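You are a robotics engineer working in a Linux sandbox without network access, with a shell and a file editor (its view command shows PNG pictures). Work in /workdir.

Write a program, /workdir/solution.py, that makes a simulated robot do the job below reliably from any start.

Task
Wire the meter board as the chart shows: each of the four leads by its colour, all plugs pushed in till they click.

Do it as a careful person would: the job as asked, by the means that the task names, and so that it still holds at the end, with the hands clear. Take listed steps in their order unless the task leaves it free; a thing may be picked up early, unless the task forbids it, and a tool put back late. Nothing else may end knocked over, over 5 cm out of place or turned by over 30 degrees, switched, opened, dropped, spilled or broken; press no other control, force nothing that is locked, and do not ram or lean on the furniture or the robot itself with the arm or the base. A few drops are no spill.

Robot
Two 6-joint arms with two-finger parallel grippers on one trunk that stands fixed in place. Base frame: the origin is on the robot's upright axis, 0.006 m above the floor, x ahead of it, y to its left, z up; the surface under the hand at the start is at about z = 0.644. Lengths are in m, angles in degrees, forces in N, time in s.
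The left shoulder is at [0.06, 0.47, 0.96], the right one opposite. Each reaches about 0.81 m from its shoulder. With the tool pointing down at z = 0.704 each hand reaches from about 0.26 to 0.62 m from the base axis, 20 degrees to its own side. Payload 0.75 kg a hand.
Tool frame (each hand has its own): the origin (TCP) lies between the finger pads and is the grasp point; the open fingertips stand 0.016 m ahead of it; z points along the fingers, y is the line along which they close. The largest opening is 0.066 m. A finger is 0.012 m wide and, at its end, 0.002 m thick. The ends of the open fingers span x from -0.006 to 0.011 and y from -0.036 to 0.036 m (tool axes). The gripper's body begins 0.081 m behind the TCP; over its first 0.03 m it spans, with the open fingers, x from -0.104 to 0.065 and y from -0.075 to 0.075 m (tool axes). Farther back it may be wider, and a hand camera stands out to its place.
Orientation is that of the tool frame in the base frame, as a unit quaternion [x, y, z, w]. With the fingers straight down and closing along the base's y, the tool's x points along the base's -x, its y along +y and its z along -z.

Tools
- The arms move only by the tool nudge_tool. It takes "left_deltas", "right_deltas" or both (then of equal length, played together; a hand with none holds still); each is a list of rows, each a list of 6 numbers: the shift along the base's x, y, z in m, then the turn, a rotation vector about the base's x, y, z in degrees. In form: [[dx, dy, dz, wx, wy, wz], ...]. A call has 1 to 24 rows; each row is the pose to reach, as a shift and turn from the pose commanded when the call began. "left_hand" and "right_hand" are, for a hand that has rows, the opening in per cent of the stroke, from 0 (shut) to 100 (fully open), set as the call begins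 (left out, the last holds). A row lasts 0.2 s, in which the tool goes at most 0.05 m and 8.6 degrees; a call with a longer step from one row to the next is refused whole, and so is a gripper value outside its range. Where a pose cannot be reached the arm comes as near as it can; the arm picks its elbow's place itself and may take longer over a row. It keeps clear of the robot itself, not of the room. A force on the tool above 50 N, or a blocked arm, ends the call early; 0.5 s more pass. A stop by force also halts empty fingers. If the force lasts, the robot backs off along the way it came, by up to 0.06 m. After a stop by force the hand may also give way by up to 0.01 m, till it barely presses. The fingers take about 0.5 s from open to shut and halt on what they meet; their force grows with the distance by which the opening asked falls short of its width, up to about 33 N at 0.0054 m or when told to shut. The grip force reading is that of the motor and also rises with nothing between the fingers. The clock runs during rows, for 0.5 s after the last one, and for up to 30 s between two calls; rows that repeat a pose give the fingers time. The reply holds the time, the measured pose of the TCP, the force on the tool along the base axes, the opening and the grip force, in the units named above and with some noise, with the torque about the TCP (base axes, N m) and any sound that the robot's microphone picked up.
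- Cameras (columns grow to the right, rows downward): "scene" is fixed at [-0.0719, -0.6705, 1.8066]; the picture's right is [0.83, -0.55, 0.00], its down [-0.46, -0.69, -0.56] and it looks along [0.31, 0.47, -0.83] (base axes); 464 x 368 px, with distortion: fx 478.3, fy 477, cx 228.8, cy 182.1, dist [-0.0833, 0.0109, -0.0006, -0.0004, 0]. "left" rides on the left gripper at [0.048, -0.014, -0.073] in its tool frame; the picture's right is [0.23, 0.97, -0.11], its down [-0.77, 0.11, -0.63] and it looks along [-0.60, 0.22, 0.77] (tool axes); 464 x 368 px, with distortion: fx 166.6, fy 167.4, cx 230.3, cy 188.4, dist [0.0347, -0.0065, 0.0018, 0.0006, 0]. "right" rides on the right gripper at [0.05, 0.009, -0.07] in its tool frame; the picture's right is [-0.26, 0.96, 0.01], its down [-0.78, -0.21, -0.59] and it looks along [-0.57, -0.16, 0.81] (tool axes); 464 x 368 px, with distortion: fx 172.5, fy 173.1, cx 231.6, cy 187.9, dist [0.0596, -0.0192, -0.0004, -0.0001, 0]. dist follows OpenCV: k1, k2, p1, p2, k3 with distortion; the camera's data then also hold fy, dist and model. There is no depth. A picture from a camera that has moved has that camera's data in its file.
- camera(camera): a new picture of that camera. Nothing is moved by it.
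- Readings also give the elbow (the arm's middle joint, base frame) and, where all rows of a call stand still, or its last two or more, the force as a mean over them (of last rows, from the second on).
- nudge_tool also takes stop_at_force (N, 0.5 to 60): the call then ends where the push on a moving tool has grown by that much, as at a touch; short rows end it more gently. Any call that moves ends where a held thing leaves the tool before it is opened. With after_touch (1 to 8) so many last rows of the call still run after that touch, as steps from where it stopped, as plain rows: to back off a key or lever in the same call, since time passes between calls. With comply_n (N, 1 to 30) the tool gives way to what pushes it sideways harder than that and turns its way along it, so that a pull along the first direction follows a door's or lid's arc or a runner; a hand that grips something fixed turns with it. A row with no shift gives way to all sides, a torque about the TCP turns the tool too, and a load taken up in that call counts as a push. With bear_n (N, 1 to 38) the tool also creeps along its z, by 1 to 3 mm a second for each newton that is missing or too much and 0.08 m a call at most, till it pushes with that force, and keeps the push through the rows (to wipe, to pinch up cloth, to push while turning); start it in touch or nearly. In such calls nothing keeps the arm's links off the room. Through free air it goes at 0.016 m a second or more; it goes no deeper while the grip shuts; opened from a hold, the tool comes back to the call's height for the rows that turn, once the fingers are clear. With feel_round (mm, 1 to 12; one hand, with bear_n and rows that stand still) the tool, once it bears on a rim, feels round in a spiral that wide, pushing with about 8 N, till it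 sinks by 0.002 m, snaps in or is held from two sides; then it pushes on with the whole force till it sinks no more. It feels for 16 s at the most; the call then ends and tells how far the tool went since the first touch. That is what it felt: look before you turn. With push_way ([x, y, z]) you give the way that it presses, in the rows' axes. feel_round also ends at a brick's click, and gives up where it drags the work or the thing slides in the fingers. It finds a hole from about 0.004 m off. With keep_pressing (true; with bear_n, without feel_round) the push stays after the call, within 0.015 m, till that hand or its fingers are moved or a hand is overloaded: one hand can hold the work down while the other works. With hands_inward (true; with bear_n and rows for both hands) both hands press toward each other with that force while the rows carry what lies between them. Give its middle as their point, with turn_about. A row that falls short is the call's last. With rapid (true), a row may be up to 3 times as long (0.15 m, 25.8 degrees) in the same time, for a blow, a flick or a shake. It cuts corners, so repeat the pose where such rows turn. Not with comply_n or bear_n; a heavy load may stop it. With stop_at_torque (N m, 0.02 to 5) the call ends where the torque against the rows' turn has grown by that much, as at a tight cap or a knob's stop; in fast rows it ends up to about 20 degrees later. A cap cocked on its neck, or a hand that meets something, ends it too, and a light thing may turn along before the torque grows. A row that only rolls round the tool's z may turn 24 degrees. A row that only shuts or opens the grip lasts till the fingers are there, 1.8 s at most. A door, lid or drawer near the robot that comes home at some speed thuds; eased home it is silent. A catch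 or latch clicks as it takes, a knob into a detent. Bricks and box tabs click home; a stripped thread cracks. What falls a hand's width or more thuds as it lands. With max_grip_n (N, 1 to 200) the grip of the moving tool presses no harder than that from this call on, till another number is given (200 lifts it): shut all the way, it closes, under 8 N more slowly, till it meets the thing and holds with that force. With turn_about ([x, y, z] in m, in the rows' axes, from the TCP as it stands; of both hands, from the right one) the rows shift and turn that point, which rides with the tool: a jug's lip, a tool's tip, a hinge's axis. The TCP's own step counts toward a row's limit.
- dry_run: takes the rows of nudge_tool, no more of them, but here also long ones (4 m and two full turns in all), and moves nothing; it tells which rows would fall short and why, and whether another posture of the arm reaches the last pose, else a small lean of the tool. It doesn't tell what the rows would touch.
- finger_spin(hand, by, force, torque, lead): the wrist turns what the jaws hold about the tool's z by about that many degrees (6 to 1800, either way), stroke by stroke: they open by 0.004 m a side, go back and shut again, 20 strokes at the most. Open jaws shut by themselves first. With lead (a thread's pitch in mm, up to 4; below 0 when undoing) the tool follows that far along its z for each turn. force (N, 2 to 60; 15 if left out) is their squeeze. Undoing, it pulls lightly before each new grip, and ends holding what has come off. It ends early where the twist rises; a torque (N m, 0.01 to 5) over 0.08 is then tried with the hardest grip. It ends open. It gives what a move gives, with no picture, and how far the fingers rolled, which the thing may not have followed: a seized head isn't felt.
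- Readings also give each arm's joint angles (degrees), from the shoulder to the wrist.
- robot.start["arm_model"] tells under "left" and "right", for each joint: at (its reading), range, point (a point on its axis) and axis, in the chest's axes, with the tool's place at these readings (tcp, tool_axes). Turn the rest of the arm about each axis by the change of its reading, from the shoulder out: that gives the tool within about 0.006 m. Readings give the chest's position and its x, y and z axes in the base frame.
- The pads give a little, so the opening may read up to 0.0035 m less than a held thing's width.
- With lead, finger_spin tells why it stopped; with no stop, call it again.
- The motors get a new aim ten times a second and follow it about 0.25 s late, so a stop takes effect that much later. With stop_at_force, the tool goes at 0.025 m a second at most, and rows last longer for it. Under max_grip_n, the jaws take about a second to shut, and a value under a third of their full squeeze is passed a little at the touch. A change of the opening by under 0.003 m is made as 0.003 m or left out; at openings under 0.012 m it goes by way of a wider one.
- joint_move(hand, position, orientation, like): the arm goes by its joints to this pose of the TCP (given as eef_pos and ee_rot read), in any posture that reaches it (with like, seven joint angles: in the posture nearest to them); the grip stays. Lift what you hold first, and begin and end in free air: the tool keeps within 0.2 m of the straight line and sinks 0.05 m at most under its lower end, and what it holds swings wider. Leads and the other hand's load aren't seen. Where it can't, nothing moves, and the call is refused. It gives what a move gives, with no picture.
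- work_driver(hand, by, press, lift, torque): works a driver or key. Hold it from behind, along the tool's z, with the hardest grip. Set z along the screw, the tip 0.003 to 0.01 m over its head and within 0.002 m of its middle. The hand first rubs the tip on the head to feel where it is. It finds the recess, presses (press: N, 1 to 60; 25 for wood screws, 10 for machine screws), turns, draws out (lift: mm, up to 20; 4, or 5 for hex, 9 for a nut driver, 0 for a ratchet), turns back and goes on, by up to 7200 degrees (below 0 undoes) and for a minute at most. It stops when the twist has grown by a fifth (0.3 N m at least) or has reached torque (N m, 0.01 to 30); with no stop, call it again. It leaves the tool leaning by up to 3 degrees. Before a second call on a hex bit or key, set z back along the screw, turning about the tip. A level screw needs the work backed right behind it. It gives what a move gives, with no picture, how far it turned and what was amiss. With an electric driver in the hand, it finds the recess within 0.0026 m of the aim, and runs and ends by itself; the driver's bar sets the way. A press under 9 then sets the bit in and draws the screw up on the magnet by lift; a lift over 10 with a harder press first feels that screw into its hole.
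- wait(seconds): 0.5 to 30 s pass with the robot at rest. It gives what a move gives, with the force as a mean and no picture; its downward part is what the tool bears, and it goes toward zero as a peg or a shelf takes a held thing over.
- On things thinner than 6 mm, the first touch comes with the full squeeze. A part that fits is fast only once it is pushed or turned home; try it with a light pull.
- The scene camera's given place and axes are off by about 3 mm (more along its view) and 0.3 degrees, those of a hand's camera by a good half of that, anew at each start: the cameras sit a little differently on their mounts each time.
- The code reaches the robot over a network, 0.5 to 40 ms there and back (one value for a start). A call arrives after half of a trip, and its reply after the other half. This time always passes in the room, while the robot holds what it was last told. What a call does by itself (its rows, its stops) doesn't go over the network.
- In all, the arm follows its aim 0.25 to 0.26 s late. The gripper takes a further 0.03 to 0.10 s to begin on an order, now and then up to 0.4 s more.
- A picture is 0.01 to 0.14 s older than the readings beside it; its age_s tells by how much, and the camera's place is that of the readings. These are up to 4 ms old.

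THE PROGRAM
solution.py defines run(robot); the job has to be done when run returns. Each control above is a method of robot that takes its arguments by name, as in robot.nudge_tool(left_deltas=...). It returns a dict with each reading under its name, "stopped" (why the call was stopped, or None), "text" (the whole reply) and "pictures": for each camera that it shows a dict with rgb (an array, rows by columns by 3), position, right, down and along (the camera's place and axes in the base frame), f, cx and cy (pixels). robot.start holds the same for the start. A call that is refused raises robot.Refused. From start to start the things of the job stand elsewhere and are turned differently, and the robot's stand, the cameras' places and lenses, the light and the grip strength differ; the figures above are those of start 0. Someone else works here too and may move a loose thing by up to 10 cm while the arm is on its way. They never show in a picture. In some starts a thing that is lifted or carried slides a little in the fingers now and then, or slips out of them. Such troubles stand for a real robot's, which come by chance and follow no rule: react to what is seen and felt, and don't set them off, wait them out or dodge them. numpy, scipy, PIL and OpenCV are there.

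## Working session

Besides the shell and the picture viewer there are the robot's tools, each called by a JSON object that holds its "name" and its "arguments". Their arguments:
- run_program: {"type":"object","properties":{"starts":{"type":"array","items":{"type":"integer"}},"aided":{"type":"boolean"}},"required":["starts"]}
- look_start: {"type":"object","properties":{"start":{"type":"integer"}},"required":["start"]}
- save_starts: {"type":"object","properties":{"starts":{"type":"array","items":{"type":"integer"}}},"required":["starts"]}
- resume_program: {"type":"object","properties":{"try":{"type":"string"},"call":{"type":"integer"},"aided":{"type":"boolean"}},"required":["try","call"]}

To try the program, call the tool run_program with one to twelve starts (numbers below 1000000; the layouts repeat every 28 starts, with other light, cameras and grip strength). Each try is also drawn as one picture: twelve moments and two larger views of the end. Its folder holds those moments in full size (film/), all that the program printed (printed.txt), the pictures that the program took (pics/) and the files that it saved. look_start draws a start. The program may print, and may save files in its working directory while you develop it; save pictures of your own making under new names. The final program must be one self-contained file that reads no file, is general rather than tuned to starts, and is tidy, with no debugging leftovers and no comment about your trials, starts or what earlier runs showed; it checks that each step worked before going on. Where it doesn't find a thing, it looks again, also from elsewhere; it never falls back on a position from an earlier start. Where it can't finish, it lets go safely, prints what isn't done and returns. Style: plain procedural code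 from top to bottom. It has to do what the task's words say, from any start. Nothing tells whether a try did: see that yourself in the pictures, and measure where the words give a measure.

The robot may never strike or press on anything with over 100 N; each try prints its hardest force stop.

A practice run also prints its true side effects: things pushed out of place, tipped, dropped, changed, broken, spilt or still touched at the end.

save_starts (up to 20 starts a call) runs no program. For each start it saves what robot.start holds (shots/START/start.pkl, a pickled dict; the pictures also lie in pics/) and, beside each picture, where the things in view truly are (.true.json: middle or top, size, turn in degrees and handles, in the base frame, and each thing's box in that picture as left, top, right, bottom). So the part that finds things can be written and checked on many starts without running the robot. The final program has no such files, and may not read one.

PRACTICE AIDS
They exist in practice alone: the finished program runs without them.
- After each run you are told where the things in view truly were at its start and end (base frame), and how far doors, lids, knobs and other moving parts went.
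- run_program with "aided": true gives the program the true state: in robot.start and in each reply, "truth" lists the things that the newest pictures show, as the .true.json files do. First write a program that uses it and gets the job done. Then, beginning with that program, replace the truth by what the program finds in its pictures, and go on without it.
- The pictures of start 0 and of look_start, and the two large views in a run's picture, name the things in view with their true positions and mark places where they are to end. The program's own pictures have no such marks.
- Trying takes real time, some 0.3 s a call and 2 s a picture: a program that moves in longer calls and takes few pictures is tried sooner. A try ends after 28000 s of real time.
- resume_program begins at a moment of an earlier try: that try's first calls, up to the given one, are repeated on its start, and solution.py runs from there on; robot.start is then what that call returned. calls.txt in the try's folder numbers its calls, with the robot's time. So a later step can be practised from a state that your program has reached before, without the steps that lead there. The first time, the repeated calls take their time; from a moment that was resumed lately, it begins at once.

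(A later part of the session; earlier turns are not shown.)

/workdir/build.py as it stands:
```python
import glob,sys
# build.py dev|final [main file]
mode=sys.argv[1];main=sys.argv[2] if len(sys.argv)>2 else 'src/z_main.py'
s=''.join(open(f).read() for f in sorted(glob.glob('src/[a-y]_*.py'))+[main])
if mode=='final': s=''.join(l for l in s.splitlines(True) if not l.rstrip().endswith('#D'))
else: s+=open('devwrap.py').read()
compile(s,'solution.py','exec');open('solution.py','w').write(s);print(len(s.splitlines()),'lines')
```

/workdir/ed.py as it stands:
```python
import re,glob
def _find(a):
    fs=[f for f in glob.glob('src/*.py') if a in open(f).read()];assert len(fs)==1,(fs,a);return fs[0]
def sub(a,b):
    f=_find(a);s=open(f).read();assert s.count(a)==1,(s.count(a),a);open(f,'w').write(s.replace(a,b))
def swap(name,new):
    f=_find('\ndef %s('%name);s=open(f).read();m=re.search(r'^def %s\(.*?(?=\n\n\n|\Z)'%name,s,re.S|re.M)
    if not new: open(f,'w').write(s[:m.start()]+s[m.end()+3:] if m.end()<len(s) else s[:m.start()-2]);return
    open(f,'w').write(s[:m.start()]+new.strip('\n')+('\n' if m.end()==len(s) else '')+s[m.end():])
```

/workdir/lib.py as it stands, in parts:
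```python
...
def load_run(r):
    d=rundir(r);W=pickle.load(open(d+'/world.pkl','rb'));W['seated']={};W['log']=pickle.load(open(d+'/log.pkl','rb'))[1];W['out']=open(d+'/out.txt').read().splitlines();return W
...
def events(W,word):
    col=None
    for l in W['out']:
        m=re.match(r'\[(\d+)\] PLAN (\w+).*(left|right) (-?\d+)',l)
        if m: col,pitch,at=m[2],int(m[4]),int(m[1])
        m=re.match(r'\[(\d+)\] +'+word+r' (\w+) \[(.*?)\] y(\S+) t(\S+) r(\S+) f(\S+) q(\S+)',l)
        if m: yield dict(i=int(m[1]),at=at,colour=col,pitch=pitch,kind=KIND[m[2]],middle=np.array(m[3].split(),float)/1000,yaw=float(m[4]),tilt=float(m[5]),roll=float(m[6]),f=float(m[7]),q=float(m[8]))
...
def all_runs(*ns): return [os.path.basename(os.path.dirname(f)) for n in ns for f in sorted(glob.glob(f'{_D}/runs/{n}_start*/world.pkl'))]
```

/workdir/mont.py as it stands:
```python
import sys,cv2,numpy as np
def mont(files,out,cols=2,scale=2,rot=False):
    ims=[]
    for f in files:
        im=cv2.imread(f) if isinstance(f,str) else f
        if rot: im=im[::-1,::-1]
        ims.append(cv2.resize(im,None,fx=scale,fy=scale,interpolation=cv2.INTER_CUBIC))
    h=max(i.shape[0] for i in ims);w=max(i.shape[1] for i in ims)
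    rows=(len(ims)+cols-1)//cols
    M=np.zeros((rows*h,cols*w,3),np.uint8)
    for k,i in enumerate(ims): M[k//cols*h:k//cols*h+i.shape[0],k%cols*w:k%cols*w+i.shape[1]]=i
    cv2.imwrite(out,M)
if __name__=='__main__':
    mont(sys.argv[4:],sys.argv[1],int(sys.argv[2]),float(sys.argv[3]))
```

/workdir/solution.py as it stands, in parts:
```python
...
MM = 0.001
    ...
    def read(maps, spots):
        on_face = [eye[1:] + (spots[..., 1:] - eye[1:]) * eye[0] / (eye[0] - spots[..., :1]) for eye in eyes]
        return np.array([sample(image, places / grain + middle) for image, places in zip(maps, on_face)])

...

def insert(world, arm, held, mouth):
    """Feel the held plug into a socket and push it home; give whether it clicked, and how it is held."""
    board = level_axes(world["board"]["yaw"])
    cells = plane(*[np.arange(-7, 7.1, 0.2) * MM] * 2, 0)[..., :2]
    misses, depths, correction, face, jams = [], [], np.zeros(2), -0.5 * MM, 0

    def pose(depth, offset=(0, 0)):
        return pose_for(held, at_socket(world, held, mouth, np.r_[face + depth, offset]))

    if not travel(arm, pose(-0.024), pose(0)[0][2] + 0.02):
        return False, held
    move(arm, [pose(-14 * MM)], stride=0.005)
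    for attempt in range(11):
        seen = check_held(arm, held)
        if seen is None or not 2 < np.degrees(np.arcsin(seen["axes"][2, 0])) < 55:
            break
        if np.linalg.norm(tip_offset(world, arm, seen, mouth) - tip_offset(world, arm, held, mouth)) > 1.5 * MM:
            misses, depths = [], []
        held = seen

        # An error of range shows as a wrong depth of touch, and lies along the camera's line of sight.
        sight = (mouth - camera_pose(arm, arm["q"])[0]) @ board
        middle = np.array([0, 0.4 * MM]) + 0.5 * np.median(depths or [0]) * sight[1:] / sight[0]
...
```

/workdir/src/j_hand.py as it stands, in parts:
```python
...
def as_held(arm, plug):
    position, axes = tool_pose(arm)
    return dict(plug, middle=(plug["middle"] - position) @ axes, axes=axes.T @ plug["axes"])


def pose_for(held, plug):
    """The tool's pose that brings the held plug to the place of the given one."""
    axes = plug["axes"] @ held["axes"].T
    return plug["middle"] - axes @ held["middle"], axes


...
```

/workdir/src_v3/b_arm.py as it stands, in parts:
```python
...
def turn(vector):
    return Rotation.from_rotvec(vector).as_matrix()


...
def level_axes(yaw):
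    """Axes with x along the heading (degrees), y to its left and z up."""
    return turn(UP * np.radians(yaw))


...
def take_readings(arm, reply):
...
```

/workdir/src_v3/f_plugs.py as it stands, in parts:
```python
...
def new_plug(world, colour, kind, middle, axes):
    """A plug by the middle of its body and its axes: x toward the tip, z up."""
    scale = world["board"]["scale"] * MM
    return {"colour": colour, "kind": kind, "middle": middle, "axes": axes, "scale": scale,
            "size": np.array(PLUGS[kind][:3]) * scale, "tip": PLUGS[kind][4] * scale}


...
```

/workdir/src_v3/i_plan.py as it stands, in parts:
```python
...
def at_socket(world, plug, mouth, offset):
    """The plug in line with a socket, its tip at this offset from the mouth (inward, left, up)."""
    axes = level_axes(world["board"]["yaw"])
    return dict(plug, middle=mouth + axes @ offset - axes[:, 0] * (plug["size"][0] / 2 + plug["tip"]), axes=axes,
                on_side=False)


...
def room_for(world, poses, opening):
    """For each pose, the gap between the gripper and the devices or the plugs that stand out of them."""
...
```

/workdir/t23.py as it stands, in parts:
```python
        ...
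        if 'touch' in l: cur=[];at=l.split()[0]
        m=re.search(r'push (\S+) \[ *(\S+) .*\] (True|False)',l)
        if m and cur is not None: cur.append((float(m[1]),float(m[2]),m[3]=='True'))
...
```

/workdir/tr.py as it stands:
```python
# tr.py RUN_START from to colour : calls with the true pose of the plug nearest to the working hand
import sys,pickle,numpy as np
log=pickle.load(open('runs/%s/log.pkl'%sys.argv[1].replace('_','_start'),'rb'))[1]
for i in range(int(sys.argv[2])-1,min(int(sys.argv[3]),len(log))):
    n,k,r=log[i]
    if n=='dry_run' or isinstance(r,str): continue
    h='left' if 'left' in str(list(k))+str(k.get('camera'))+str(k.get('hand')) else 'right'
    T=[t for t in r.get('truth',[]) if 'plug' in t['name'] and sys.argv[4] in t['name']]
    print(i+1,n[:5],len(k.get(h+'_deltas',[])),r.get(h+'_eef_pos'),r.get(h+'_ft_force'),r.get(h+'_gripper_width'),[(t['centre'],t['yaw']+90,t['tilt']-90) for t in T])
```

```bash
cd /workdir && cat src/b_arm.py src/c_move.py
```

```text
# ---------------------------------------------------------------- geometry and kinematics

def unit(v):
    return v / np.linalg.norm(v, axis=-1, keepdims=True)


def turn(vector):
    return Rotation.from_rotvec(vector).as_matrix()


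def turn_between(first, second):
    return Rotation.from_matrix(second @ first.swapaxes(-1, -2)).as_rotvec()


def level_axes(yaw):
    """Axes with x along the heading (degrees), y to its left and z up."""
    return turn(UP * np.radians(yaw))


def tool_axes(yaw, pitch, roll=0.0):
    """Tool axes with the fingers pointing down and leaning toward the heading by pitch."""
    return Rotation.from_euler("ZXY", [yaw, roll, 180.0 - pitch], degrees=True).as_matrix()


def make_arm(robot, name):
    model = robot.start["arm_model"][name]
    chest, chest_axes = np.array(robot.start["chest position"]), np.array(robot.start["chest axes"])
    axes = unit(np.array(model["axis"])[JOINTS] @ chest_axes)
    arm = {
        "robot": robot, "name": name, "side": 1 if name == "left" else -1,
        "at": np.radians(model["at"])[JOINTS], "range": np.radians(model["range"])[JOINTS],
        "points": np.array(model["point"])[JOINTS] @ chest_axes + chest, "axes": axes,
        "skews": np.cross(np.eye(3), axes[:, None]), "tcp": model["tcp"] @ chest_axes + chest,
        "tool": Rotation.from_matrix((model["tool_axes"] @ chest_axes).T).as_matrix(),
        "error": np.zeros(len(ERROR_SPREAD)), "opening": 100.0, "synced": False,
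        "lag": np.stack([np.radians([0.0, 0.6, 0.5, 0.0, 0.0, 0.0]), FRICTION_LAG], axis=1),
        "lag_doubt": np.tile(np.diag(np.radians([0.5, 0.25]) ** 2), (6, 1, 1)),
    }
    arm["range"][2, 0] = max(arm["range"][2, 0], STRAIGHT_ELBOW)
    arm["wrist"] = (arm["points"][4] - arm["tcp"]) @ arm["tool"]
    picture = robot.start["pictures"][name]
    arm["mount"] = (picture["position"] - arm["tcp"]) @ arm["tool"]
    arm["mount_axes"] = arm["tool"].T @ picture_axes(picture)
    arm["mount_shift"] = np.zeros(3)
    take_readings(arm, robot.start)
    arm["aim"] = arm["q"]
    return arm


def chain(arm, q):
    """Tool position, tool axes and Jacobian by the arm's model, for one or many sets of joint angles."""
    angles = (q - arm["at"])[..., None, None]
    turns = np.eye(3) + np.sin(angles) * arm["skews"] + (1 - np.cos(angles)) * (arm["skews"] @ arm["skews"])
    frame, shift, points, axes = np.zeros(q.shape[:-1] + (3, 3)) + np.eye(3), 0.0, [], []
    for i in range(6):
        points.append(frame @ arm["points"][i] + shift)
        axes.append(frame @ arm["axes"][i])
        frame = frame @ turns[..., i, :, :]
        shift = points[i] - frame @ arm["points"][i]
    tcp, points, axes = frame @ arm["tcp"] + shift, np.stack(points, -1), np.stack(axes, -1)
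    return tcp, frame @ arm["tool"], np.concatenate([np.cross(axes, tcp[..., None] - points, axis=-2), axes], -2)


def true_chain(arm, q):
    """Like chain, but with the errors that the calibration found."""
    error = arm["error"]
    tcp, axes, jacobian = chain(arm, q + error[:6] + np.r_[0, error[6:10], 0] * chain(arm, q)[2][..., 2, :])
    return tcp + error[10:13], axes, jacobian


def tool_pose(arm):
    return true_chain(arm, arm["q"])[:2]


def solve(arm, position, axes, q, model=true_chain, rounds=25):
    """Joint angles near q that give one pose or each of many, and by how much they miss it."""
    for _ in range(rounds):
        tcp, tool, jacobian = model(arm, q)
        miss = np.concatenate([position - tcp, turn_between(tool, axes)], axis=-1)
        if np.abs(miss).max() < 1e-5:
            break
        back = jacobian.swapaxes(-1, -2)
        step = np.linalg.solve(back @ jacobian + 1e-5 * np.eye(6), back @ miss[..., None])[..., 0]
        q = np.clip(q + step / np.maximum(1.0, np.abs(step).max(-1, keepdims=True) / 0.3), *arm["range"].T)
    return q, np.abs(miss).max(-1)


def trace(arm, q, poses, stride=0.03):
    """Joint angles along straight lines from q through the poses, or None where the way is out of reach."""
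    path, (position, axes) = [], true_chain(arm, q)[:2]
    for goal, goal_axes in poses:
        shift, twist = goal - position, turn_between(axes, goal_axes)
        count = int(max(np.linalg.norm(shift), np.linalg.norm(twist) * 0.25) / stride) + 1
        for share in np.arange(1, count + 1) / count:
            q, miss = solve(arm, position + share * shift, turn(share * twist) @ axes, q)
            if miss > 0.002:
                return None
            path.append(q)
        position, axes = np.asarray(goal), goal_axes


def take_readings(arm, reply):
    name = arm["name"]
    q = np.radians(reply[name + "_joint angles"])[JOINTS]
    arm["q"] = solve(arm, reply[name + "_eef_pos"], chain(arm, q)[1], q, chain, 1)[0]
    arm["force"] = np.array(reply[name + "_ft_force"])
    arm["width"] = reply[name + "_gripper_width"]
    arm["clicked"] = any(line.startswith("heard") and ("snap" in line or "click" in line)
                         for line in reply["text"].splitlines())


# ---------------------------------------------------------------- moving

def rows_for(arm, aims):
    """The rows that take the commanded pose through these joint aims."""
    origin, origin_axes, _ = chain(arm, arm["aim"])
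    positions, axes, _ = chain(arm, np.array(aims))
    return np.c_[positions - origin, np.degrees(turn_between(origin_axes, axes))].tolist()


def send(arm, aims, opening=None):
    """Command the joint aims in turn, in steps that the robot accepts; tell whether all were carried out."""
    steps = []
    for before, after in zip([arm["aim"], *aims], aims):
        positions, axes, _ = chain(arm, np.array([before, after]))
        size = max(np.linalg.norm(positions[1] - positions[0]) / 0.042, np.linalg.norm(turn_between(*axes)) / 0.125)
        steps.extend(np.linspace(before, after, int(size) + 2)[1:])
    arm["opening"] = arm["opening"] if opening is None else float(np.clip(opening, 0, 100))
    for first in range(0, len(steps), 24):
        part = steps[first:first + 24]
        try:
            reply = arm["robot"].nudge_tool(**{arm["name"] + "_deltas": rows_for(arm, part),
                                               arm["name"] + "_hand": arm["opening"]})
        except arm["robot"].Refused:
            return False
        take_readings(arm, reply)
        arm["aim"] = part[-1]
        if reply["stopped"] or "short" in reply["text"] or "commanded pose" in reply["text"]:
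            arm["aim"], arm["synced"] = arm["q"], False
            return False
    return True


def swing(arm, q):
    """Go to q by the joints, which also makes the commanded pose known again; only in free air."""
    aim = q - arm["lag"][:, 0]
    position, axes, _ = chain(arm, aim)
    try:
        reply = arm["robot"].joint_move(hand=arm["name"], position=position.tolist(),
                                        orientation=Rotation.from_matrix(axes).as_quat().tolist(),
                                        like=np.insert(np.degrees(aim), 2, 0.0).tolist())
    except arm["robot"].Refused:
        return False
    take_readings(arm, reply)
    arm["synced"] = not reply["stopped"]
    arm["aim"] = aim if arm["synced"] else arm["q"]
    return arm["synced"]


def learn_lag(arm, ways, distance):
    """Update each joint's sag and friction lag from where it came to rest after moving its way (0: not moved)."""
    for joint, way in enumerate(ways):
        doubt = arm["lag_doubt"][joint]
        doubt += np.diag([1.0, 0.2]) * (FRICTION_LAG[joint] * (0.03 + 1.5 * distance)) ** 2
        if way:
            mix = np.array([1.0, -way])
            gain = doubt @ mix / (mix @ doubt @ mix + np.radians(0.08 if joint < 3 else 0.16) ** 2)
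            surprise = arm["q"][joint] - arm["aim"][joint] - arm["lag"][joint] @ mix
            arm["lag"][joint] += gain * np.clip(surprise, -FRICTION_LAG[joint], FRICTION_LAG[joint])
            doubt -= np.outer(gain, mix @ doubt)


def move(arm, poses, opening=None, stride=0.03, free=True):
    """Move the tool along straight lines through the poses, aiming each joint ahead by its lag."""
    start, path = tool_pose(arm)[0], trace(arm, arm["q"], poses, stride)
    if path is None:
        return False
    sag, lag = arm["lag"].T
    offset = np.clip(arm["q"] - arm["aim"], sag - np.abs(lag), sag + np.abs(lag))
    aims, ways, turning_points, before = [], np.zeros(6), arm["q"], arm["q"]
    for q in path:
        moving = np.abs(q - before) > 0.001
        turning_points = np.where(moving & (np.sign(q - before) != ways), before, turning_points)
        ways, before = np.where(moving, np.sign(q - before), ways), np.where(moving, q, before)
        offset = np.where(moving, sag - ways * lag, offset)
        aims.append(q - offset)
    done = send(arm, aims, opening)
    if done and free and arm["synced"]:
        moved = (arm["q"] - turning_points) * ways > np.radians(0.4)
        learn_lag(arm, ways * moved, np.linalg.norm(poses[-1][0] - start))
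    return done


def awkwardness(arm, q):
    """0 for an easy posture, 1 or more for a stretched arm, a straight or wrung wrist or a joint near its stop."""
    tcp, axes, _ = chain(arm, q)
    stretch = np.linalg.norm(tcp + axes @ arm["wrist"] - arm["points"][1], axis=-1)
    room = np.minimum(q - arm["range"][:, 0], arm["range"][:, 1] - q).min(-1)
    strains = [(stretch - 0.55) / 0.053, (0.55 - q[..., 4]) / 0.5, (np.abs(q[..., 3]) - 1) / 1.3, (0.2 - room) / 0.18]
    return np.maximum(strains, 0).max(0) ** 2


def postures(arm, poses):
    """The arm's usual joint angles for each pose, and how awkward they are."""
    positions, axes = map(np.array, zip(*poses))
    q = np.tile(arm["at"], (len(poses), 1))
    upright = turn(np.arctan2(-axes[:, 0, 1], axes[:, 1, 1])[:, None] * UP) @ tool_axes(0, 0)
    for share, rounds in ((0.0, 9), (0.5, 4), (1.0, 15)):
        leaning = turn(share * turn_between(upright, axes)) @ upright
        q, miss = solve(arm, positions + (axes - leaning) @ arm["wrist"], leaning, q, rounds=rounds)
    return q, awkwardness(arm, q) + 1000 * miss


def reachable(arm, poses):
    """Whether the arm can follow straight lines through the poses, by its model and by the robot's own check."""
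    corners = [arm["q"]]
    limit = max(1.0, awkwardness(arm, arm["q"]) + 0.1)
    for pose in poses:
        path = trace(arm, corners[-1], [pose], 0.05)
        if path is None or awkwardness(arm, path).max() > limit:
            return False
        corners.append(path[-1])
    try:
        return "short" not in arm["robot"].dry_run(**{arm["name"] + "_deltas": rows_for(arm, corners[1:])})["text"]
    except arm["robot"].Refused:
        return False


def route(start, goal, height):
    """Poses that lead from one pose up to a height, across, and down to the other."""
    raised = [(np.r_[position[:2], max(position[2], height)], axes) for position, axes in (start, goal)]
    return [*raised, goal]


def travel(arm, goal, height, opening=None):
    """Go to a pose in free air, crossing at the given height or above; tell whether the hand got there."""
    if not arm["synced"]:
        move(arm, route(tool_pose(arm), goal, height)[:1])
        swing(arm, arm["q"])
    poses = route(tool_pose(arm), goal, height)
    if reachable(arm, poses):
        return move(arm, poses, opening, 0.036)
    q, strain = postures(arm, poses[1:])
    if strain.max() > 1 or awkwardness(arm, arm["q"]) < 0.3:
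        return False
    move(arm, poses[:1])
    return swing(arm, q[0]) and reachable(arm, [goal]) and move(arm, [goal], opening)
```

```bash
cd /workdir && grep -E '^\[(3[3-9][0-9]|4[0-4][0-9])\]' runs/020_start154/out.txt | grep -v -E 'near|close|found' | cut -c1-130 | head -80; python3 tr.py 020_154 360 376 yellow | cut -c1-200 | sed 's/(\[0.532[^)]*)//' ; python3 tr.py 020_154 424 436 yellow | cut -c1-200| sed 's/(\[0.532[^)]*)//'
```

```text
[330]    wide net [497.7 236.3 868.3] y4 t1 r0 f0.99 q0.67 | net [495.3 235.9 870.1] y4 t-0 r0 f0.99 q0.83
[330]    held net [497.3 236.4 868.6] y4 t-0 r0 f0.99 q0.83 [-4.95  0.19  1.15] [-2.9   0.5  -0.33] [ 0.03 -0.08  0.07]
[333]     touch 0 [ 2.03 -0.46  1.37] [-8.8  4.4 -0.4]
[334]       push 4.0 [ 4.27  0.08 -0.87] [-9.9  4.  -1.6] False
[335]       push 5.5 [ 8.99 -0.23 -0.87] [-7.4  0.4  0.5] False
[336]       push 7.0 [10.65 -0.22 -1.16] [-16.6   3.    0.6] False
[337]       push 8.5 [12.09 -0.42 -1.13] [-19.    3.9   3.5] False
[338] >> nudge_tool ['heard: snap']
[338]       push 12.5 [15.69  0.07 -0.83] [-23.2   5.2   1. ] True
[338] SEATED ENERGY HUB DATA left 22 [ 1.94  0.07 -0.83]
[345] PLAN yellow net [436.1 375.5 834.4] y42 t-0 r-5 f0.98 q0.73 left 22 SMART METER DATA -0.37
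[351]    grip 0.0 0 [8. 8.]
[353]    down [ 1.41 -0.93  0.95] [-1.9 -2.5 11.9]
[355]    shut 15.74 network False net [436.3 376.  834.4] y44 t-1 r2 f0.98 q0.72 [ 2.12  1.53 12.31]
[360]    wide net [493.7 335.5 872.5] y4 t0 r0 f0.98 q0.56 | net [493.9 335.6 871.1] y4 t13 r0 f0.99 q0.87
[360]    held net [493.9 335.6 871.1] y4 t13 r0 f0.99 q0.87 [-0.65  0.63 -0.69] [-0.65  0.63 -0.69] [  0.03 -13.16  -0.03]
[362]     touch 0 [ 0.78  0.39 -0.71] [-9.2  1.3 -1.1]
[363]       push 4.0 [ 2.21  0.04 -0.79] [-12.    1.4   0.2] False
[364]       push 8.0 [ 3.66  0.25 -0.75] [-15.3   1.3   2.8] False
[365]       push 12.0 [ 4.1   0.25 -0.71] [-19.2   0.8   1.5] False
[366]       push 16.0 [ 5.9   0.   -0.62] [-16.   -3.2  -2. ] False
[367]       push 17.5 [ 6.24  0.09 -0.68] [-24.5   0.2   1.6] False
[368]       push 21.5 [ 6.26  0.16 -0.9 ] [-34.2   1.7   1.9] False
[369]       push 25.5 [ 6.28  0.29 -0.9 ] [-27.4  -2.9   3.6] False
[370]       push 29.5 [ 6.38  0.28 -0.9 ] [-31.7  -2.9   1.1] False
[371]       push 33.5 [9.62 0.56 0.11] [-27.   -6.   -1.2] False
[372]       push 35.0 [12.59  0.33  1.07] [-41.6  -1.3  -5.1] False
[373] >> nudge_tool ['stopped in row 1 (left hand): the force on the tool passed its limit at 50 N (the readings are from after th
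[373]       push 36.5 [11.98 -0.1   1.11] [-5.8  1.8  6.5] False
[376]    held net [497.9 335.4 879.3] y4 t0 r-0 f0.99 q0.85 [-0.81  0.12 -1.09] [-0.81  0.12 -1.09] [ 0.02  0.13 -0.03]
[378]     touch 1 [0.57 0.74 0.83] [-6.6  1.8  0.6]
[379]       push 4.0 [2.97 0.12 0.34] [-10.9   0.2   0. ] False
[380]       push 5.5 [4.28 0.16 0.13] [-14.2   1.3   0.7] False
[381]       push 9.5 [7.34 0.06 0.21] [-15.    0.2  -2. ] False
[382]       push 11.0 [8.34 0.25 0.07] [-19.8   1.2  -0.3] False
[383]       push 15.0 [11.3   0.06  0.25] [-26.7   0.6  -0.3] False
[384]       push 16.5 [11.18  0.04  0.2 ] [-32.7   2.5  -1. ] False
[385]       push 20.5 [11.19  0.11  0.1 ] [-35.    1.4   0.3] False
[386]       push 24.5 [11.19  0.11  0.1 ] [-34.6   0.    1.5] False
[387]       push 28.5 [11.29  0.2   0.1 ] [-43.   -0.1   0.4] False
[389]    held net [496.2 336.9 870.9] y4 t-1 r0 f0.99 q0.84 [-0.11 -0.08 -0.05] [-0.08 -0.08 -0.08] [ 0.   -0.05  0.  ]
[391]     touch 2 [1.6  0.16 0.41] [-9.1  1.5 -0.3]
[392]       push 4.0 [ 3.49 -0.05  0.17] [-12.    0.9   0.1] False
[393]       push 8.0 [ 7.18 -0.08  0.2 ] [-11.6   2.    0.1] False
[394]       push 9.5 [ 8.02 -0.01  0.22] [-17.1   1.4  -0.4] False
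[395]       push 13.5 [ 8.98 -0.06  0.15] [-22.7   1.3  -0.1] False
[396]       push 17.5 [11.32  0.11 -0.01] [-25.3  -0.6   1.6] False
[397]       push 19.0 [11.53  0.12 -0.32] [-40.8   3.4   1.2] False
[398]       push 23.0 [11.37  0.08 -0.29] [-48.2   4.2   0.1] False
[409] PLAN yellow net [469.7 343.4 834.5] y32 t-0 r-4 f0.97 q0.70 left 17 SMART METER DATA -0.24
[415]    grip 0.0 0 [8. 8.]
[417]    down [0.7  0.8  1.72] [-0.8 -0.8  8.5]
[419]    shut 15.74 network False net [469.9 344.  833.8] y33 t-1 r3 f0.99 q0.90 [ 2.71 -0.35 12.42]
[424]    held net [495.8 334.8 874.2] y4 t0 r0 f0.99 q0.81 [-0.25  0.25  0.66] [0.19 0.33 0.27] [ 0.01 -0.13 -0.03]
[426]     touch 0 [ 1.45 -0.13  0.39] [-6.9  2.4  0.1]
[427]       push 4.0 [ 3.71 -0.61 -0.45] [-11.8   1.7   0.2] False
[428]       push 5.5 [ 5.91 -0.46 -0.54] [-9.7  1.2  0.5] False
[429]       push 7.0 [ 8.4  -0.52 -0.57] [-15.5   1.6  -0.5] False
[430]       push 8.5 [ 9.54 -0.51 -0.74] [-20.3   3.2   1.1] False
[431]       push 12.5 [11.91 -0.25 -0.5 ] [-16.1   0.1  -1. ] False
[432] >> nudge_tool ['heard: snap']
[432]       push 14.0 [13.72 -0.47 -0.46] [-17.3  -0.5  -2. ] True
[432] SEATED SMART METER DATA left 17 [-0.03 -0.47 -0.46]
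[438]    check SMART METER DATA net [522.1 337.  872.1] y5 t0 r0 f0.99 q0.79 0.5
[441]    check ENERGY HUB DATA net [529.1 238.9 871. ] y3 t0 r-0 f0.99 q0.78 -1.2
[444]    check ENERGY HUB LAN net [531.7 186.9 870.9] y3 t0 r-1 f0.99 q0.86 -0.5
[447]    check MODEM LAN net [545.7   1.4 874.1] y3 t-0 r-0 f0.98 q0.78 -2.8
360 camer 0 None None None [([0.498, 0.338, 0.87], 3.0, 19), ]
361 nudge 17 [0.5112, 0.3358, 0.8859] [-7.5, 2.6, -0.7] 0.0155 [([0.51, 0.339, 0.871], 3.0, 6), ]
362 nudge 3 [0.515, 0.3357, 0.8847] [-9.2, 1.3, -1.1] 0.0155 [([0.514, 0.339, 0.87], 3.0, 6), ]
363 nudge 1 [0.516, 0.3355, 0.8847] [-12.0, 1.4, 0.2] 0.0155 [([0.515, 0.339, 0.87], 3.0, 6), ]
364 nudge 1 [0.5174, 0.3358, 0.8847] [-15.3, 1.3, 2.8] 0.0155 [([0.516, 0.339, 0.87], 3.0, 6), ]
365 nudge 1 [0.5178, 0.3359, 0.8847] [-19.2, 0.8, 1.5] 0.0155 [([0.517, 0.339, 0.87], 3.0, 6), ]
366 nudge 1 [0.5197, 0.3357, 0.8849] [-16.0, -3.2, -2.0] 0.0155 [([0.519, 0.339, 0.871], 3.0, 5), ]
367 nudge 1 [0.52, 0.3358, 0.8848] [-24.5, 0.2, 1.6] 0.0155 [([0.519, 0.339, 0.871], 3.0, 5), ]
368 nudge 1 [0.5201, 0.3359, 0.8847] [-34.2, 1.7, 1.9] 0.0155 [([0.519, 0.339, 0.871], 3.0, 5), ]
369 nudge 1 [0.5201, 0.3361, 0.8847] [-27.4, -2.9, 3.6] 0.0155 [([0.519, 0.339, 0.871], 3.0, 5), ]
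370 nudge 1 [0.5202, 0.3361, 0.8847] [-31.7, -2.9, 1.1] 0.0155 [([0.519, 0.339, 0.871], 3.0, 5), ]
371 nudge 1 [0.5232, 0.3364, 0.8854] [-27.0, -6.0, -1.2] 0.0155 [([0.521, 0.339, 0.872], 3.0, 3), ]
372 nudge 1 [0.5262, 0.3363, 0.8864] [-41.6, -1.3, -5.1] 0.0155 [([0.524, 0.339, 0.872], 3.0, 2), ]
373 nudge 1 [0.5258, 0.336, 0.8867] [-5.8, 1.8, 6.5] 0.0155 [([0.523, 0.339, 0.872], 3.0, 1), ]
374 nudge 7 [0.5044, 0.334, 0.8939] [8.8, -3.3, -1.2] 0.0155 [([0.502, 0.337, 0.88], 3.0, 2), ]
375 joint 0 [0.5038, 0.3342, 0.8936] [-3.9, 1.6, -2.1] 0.0155 [([0.502, 0.337, 0.879], 3.0, 1), ]
376 camer 0 None None None [([0.502, 0.337, 0.879], 3.0, 1), ]
424 camer 0 None None None [([0.499, 0.337, 0.875], 4.0, 1), ]
425 nudge 4 [0.5089, 0.3323, 0.8858] [-7.6, 3.3, -0.2] 0.0155 [([0.509, 0.338, 0.873], 4.0, 1), ]
426 nudge 3 [0.5134, 0.3332, 0.886] [-6.9, 2.4, 0.1] 0.0155 [([0.514, 0.339, 0.874], 4.0, 1), ]
427 nudge 1 [0.5152, 0.3329, 0.8852] [-11.8, 1.7, 0.2] 0.0155 [([0.515, 0.338, 0.873], 4.0, 0), ]
428 nudge 1 [0.5174, 0.333, 0.8851] [-9.7, 1.2, 0.5] 0.0155 [([0.518, 0.339, 0.873], 4.0, 0), ]
429 nudge 1 [0.5199, 0.3331, 0.8851] [-15.5, 1.6, -0.5] 0.0155 [([0.52, 0.339, 0.873], 4.0, 0), ]
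430 nudge 1 [0.521, 0.3333, 0.8849] [-20.3, 3.2, 1.1] 0.0155 [([0.521, 0.339, 0.873], 4.0, 0), ]
431 nudge 1 [0.5233, 0.3339, 0.8851] [-16.1, 0.1, -1.0] 0.0155 [([0.524, 0.339, 0.873], 3.0, 0), ]
432 nudge 1 [0.5251, 0.3337, 0.8851] [-17.3, -0.5, -2.0] 0.0155 [([0.525, 0.339, 0.873], 4.0, 0), ]
433 nudge 1 [0.5251, 0.3335, 0.8851] [-0.4, 0.7, -0.1] 0.0155 [([0.525, 0.339, 0.873], 4.0, 0), ]
434 nudge 4 [0.5246, 0.3338, 0.885] [0.0, 0.6, -1.4] 0.0303 [([0.525, 0.339, 0.873], 4.0, 0), ]
435 nudge 6 [0.5121, 0.3348, 0.9444] [0.4, -0.2, -4.2] 0.0303 [([0.525, 0.339, 0.873], 4.0, 0), ]
```

```bash
cd /workdir && cat > t25.py <<'E'
from lib import *
R=[]
for r in all_runs('012','013','014','015','016','020'):
    W=load_run(r);E=list(events(W,'held'));yaw=W['board']['yaw']
    for k,e in enumerate(E):
        nxt=E[k+1]['i'] if k+1<len(E) else 9999
        L=[l for l in W['out'] if l[0]=='[' and e['i']<int(l[1:l.index(']')])<nxt]
        L=list(itertools.takewhile(lambda l:'PLAN' not in l,L))
        ok=any('SEATED' in l for l in L);pu=[re.search(r'push (\S+) \[ *(\S+)',l) for l in L if ' push ' in l]
        if not pu or (not ok and float(pu[-1][2])<4): continue
        n=W['log'][e['i']-1][1]['camera'];arm=[a for a in W['arms'] if a['name']==n][0];j=e['i']-1
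        while isinstance(W['log'][j][2],str) or n+'_eef_pos' not in W['log'][j][2]: j-=1
        take_readings(arm,W['log'][j][2])
        h=as_held(arm,new_plug(W,e['colour'],e['kind'],e['middle'],level_axes(e['yaw'])@turn([0,-np.radians(e['tilt']),0])))
        room=room_for(W,[pose_for(h,at_socket(W,h,W['board']['first'],[h['tip'],0,0]))],arm['width'])[0]*1000+3
        R.append((round(room,1),ok,r,e['i'],e['kind'],round(np.degrees(np.arcsin(h['axes'][2,0]))),round(float(pu[-1][2])-h['tip']*1000,1),pu[-1][1]))
R.sort()
for x in R[:32]: print(*x)
print(np.percentile([x[0] for x in R if x[1]],[0,1,5,20,50]))
E
python3 t25.py
```

```text
Traceback (most recent call last):
  File "/workdir/t25.py", line 7, in <module>
    L=[l for l in W['out'] if l[0]=='[' and e['i']<int(l[1:l.index(']')])<nxt]
                              ~^^^
IndexError: string index out of range
```

```bash
cd /workdir && sed -i "s/if l\[0\]=='\[' and/if re.match(r'\\\\[\\\\d+\\\\]',l) and/" t25.py && python3 t25.py
```

```text
-6.4 False 016_start63 350 power 29 -4.3 33.5
-6.3 False 016_start63 364 power 29 -3.6 25.5
-6.2 False 016_start63 423 power 35 -3.5 25.5
-6.1 False 016_start63 375 power 34 -3.4 25.5
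-6.1 False 016_start63 411 power 35 -3.6 29.5
-6.0 False 016_start63 386 power 35 -3.5 25.5
-5.7 False 016_start63 397 power 40 -3.0 25.5
0.9 False 020_start154 376 network 9 -2.0 28.5
0.9 False 020_start154 389 network 9 -1.9 23.0
1.3 False 020_start154 360 network 9 -1.3 36.5
2.5 False 016_start63 333 power 22 2.6 38.0
3.0 True 012_start18 260 power 24 3.8 20.5
3.1 True 016_start58 133 network 7 0.2 15.0
3.3 True 012_start7 313 power 22 -1.0 20.0
3.5 True 014_start4 153 small usb 7 0.0 12.0
3.7 True 013_start27 150 network 7 -1.1 10.0
3.8 True 014_start13 213 small usb 7 -0.7 12.0
3.9 True 013_start24 261 power 7 -2.2 5.5
4.0 False 014_start0 158 usb 7 0.6 13.5
4.0 True 015_start41 222 small usb 7 -0.9 9.5
4.0 True 016_start60 152 small usb 6 2.5 15.0
4.1 True 013_start24 203 usb 7 -2.0 12.0
4.1 True 020_start136 233 power 7 -0.0 9.5
4.3 True 016_start59 284 small usb 7 0.5 9.5
4.5 True 013_start25 276 small usb 17 -0.3 17.5
4.5 True 014_start13 123 network 6 0.9 18.0
4.5 True 015_start45 520 power 27 -1.3 11.0
4.5 True 016_start60 124 usb 7 1.3 15.0
4.6 True 013_start22 302 network 17 -1.1 19.0
4.7 True 015_start43 196 network 12 -0.6 17.5
4.7 True 016_start56 158 usb 7 -0.1 19.0
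4.7 True 016_start60 227 power 9 0.2 17.5
[3.   3.74 4.8  6.1  7.5 ]
```

```bash
cd /workdir && cat > e1.py <<'E'
from ed import *
sub('''def insert(world, arm, held, mouth):''','''def held_well(world, arm, held):
    """Whether the plug, held like this, can go all the way into a socket before the fingers meet the device."""
    home = pose_for(held, at_socket(world, held, world["board"]["first"], [held["tip"], 0, 0]))
    pitch = np.degrees(np.arcsin(held["axes"][2, 0]))
    return 2 < pitch < 55 and room_for(world, [home], arm["width"])[0] > -1.2 * MM


def insert(world, arm, held, mouth):''')
sub('''if seen is None or not 2 < np.degrees(np.arcsin(seen["axes"][2, 0])) < 55:''','''if seen is None or not held_well(world, arm, seen):''')
E
python3 e1.py; python3 build.py final; awk 'length>120{print FILENAME": "FNR}' solution.py; grep -n -E '#D|\bP\(|dsc|truth|globals' solution.py; python3 -m pyflakes solution.py 2>&1 | head; python3 - <<'E'
import re,ast
s=open('solution.py').read();t=ast.parse(s)
for n in t.body:
    names=[n.name] if isinstance(n,ast.FunctionDef) else [x.id for x in getattr(n,'targets',[])]
    for k in names:
        if len(re.findall(r'\b'+k+r'\b',s))<2: print('unused',k)
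    if isinstance(n,ast.FunctionDef):
        L={x.id for x in ast.walk(n) if isinstance(x,ast.Name) and isinstance(x.ctx,ast.Load)}
        for k in {x.id for x in ast.walk(n) if isinstance(x,ast.Name) and isinstance(x.ctx,ast.Store)}|{a.arg for a in n.args.args}:
            if k not in L and k!='_': print('unused',n.name,k)
for k in set(re.findall(r'"(\w+)"',s)):
    if len(re.findall(r'\b'+k+r'\b',s))<2: print('key',k)
E
grep -n '#' solution.py | grep -v -- '-----' | cut -c1-150
```

```text
1566 lines
python3.13: No module named pyflakes
unused run
key _hand
key heard
key _ft_force
key arm_model
key _eef_pos
key soft_l1
key click
key snap
key ZXY
key ZX
key _gripper_width
13:# The board's sockets from left to right: distance from the first one (mm at scale 1) and kind.
29:JOINTS = [0, 1, 3, 4, 5, 6]  # the readings that belong to the six moving joints
31:STIFFNESS = np.array([150.0, 330.0, 330.0, 60.0, 240.0, 60.0])  # N m per radian
32:FRICTION_LAG = np.radians([0.22, 1.15, 0.45, 0.25, 0.3, 0.28])  # how far a moving joint trails its aim
33:# Likely size of an arm's errors: joint offsets, sag, shift of its base, turn of its camera.
37:# One finger in tool axes (mm, y counted from its pad): three sharp outline edges, and two blocks that cover it.
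48:# Colours as shares of red, green and blue. A pixel is taken as a dull colour tinted by two neighbouring ones.
55:HOLES = {"network": (13.2, 9.0), "power": (6.7, 6.7), "usb": (13.2, 5.7), "small usb": (10.2, 4.1)}  # mm
56:# Plugs (mm at scale 1): the body's length, width and height, its edge radius and the length of the metal tip.
60:WIDTH_SPREAD = {"network": 0.35, "power": 0.6, "usb": 0.35, "small usb": 1.0}  # mm, as the fingers measure it
62:PAD_GIVE = 0.8 * MM  # the opening reads this much less than a held plug's width
63:PLUG_PITCHES = np.array([7, 12, 17, 22, 27, 32, 37, 42, 47])  # leans of the tool with which a plug can go in
65:HARDEST = 0.8  # the most awkward posture that is planned for
515:    # Light that makes the table look yellow deepens the yellow lead as well.
524:        # Over-exposure makes yellow pale; stretching the highlights gives it back its colour.
1119:    # Once let go, the springy lead turns a plug away from its other end.
1318:        # Glare on a plug's top face looks like a dipped tip, so that takes a better fit to be believed.
1397:        # An error of range shows as a wrong depth of touch, and lies along the camera's line of sight.
```

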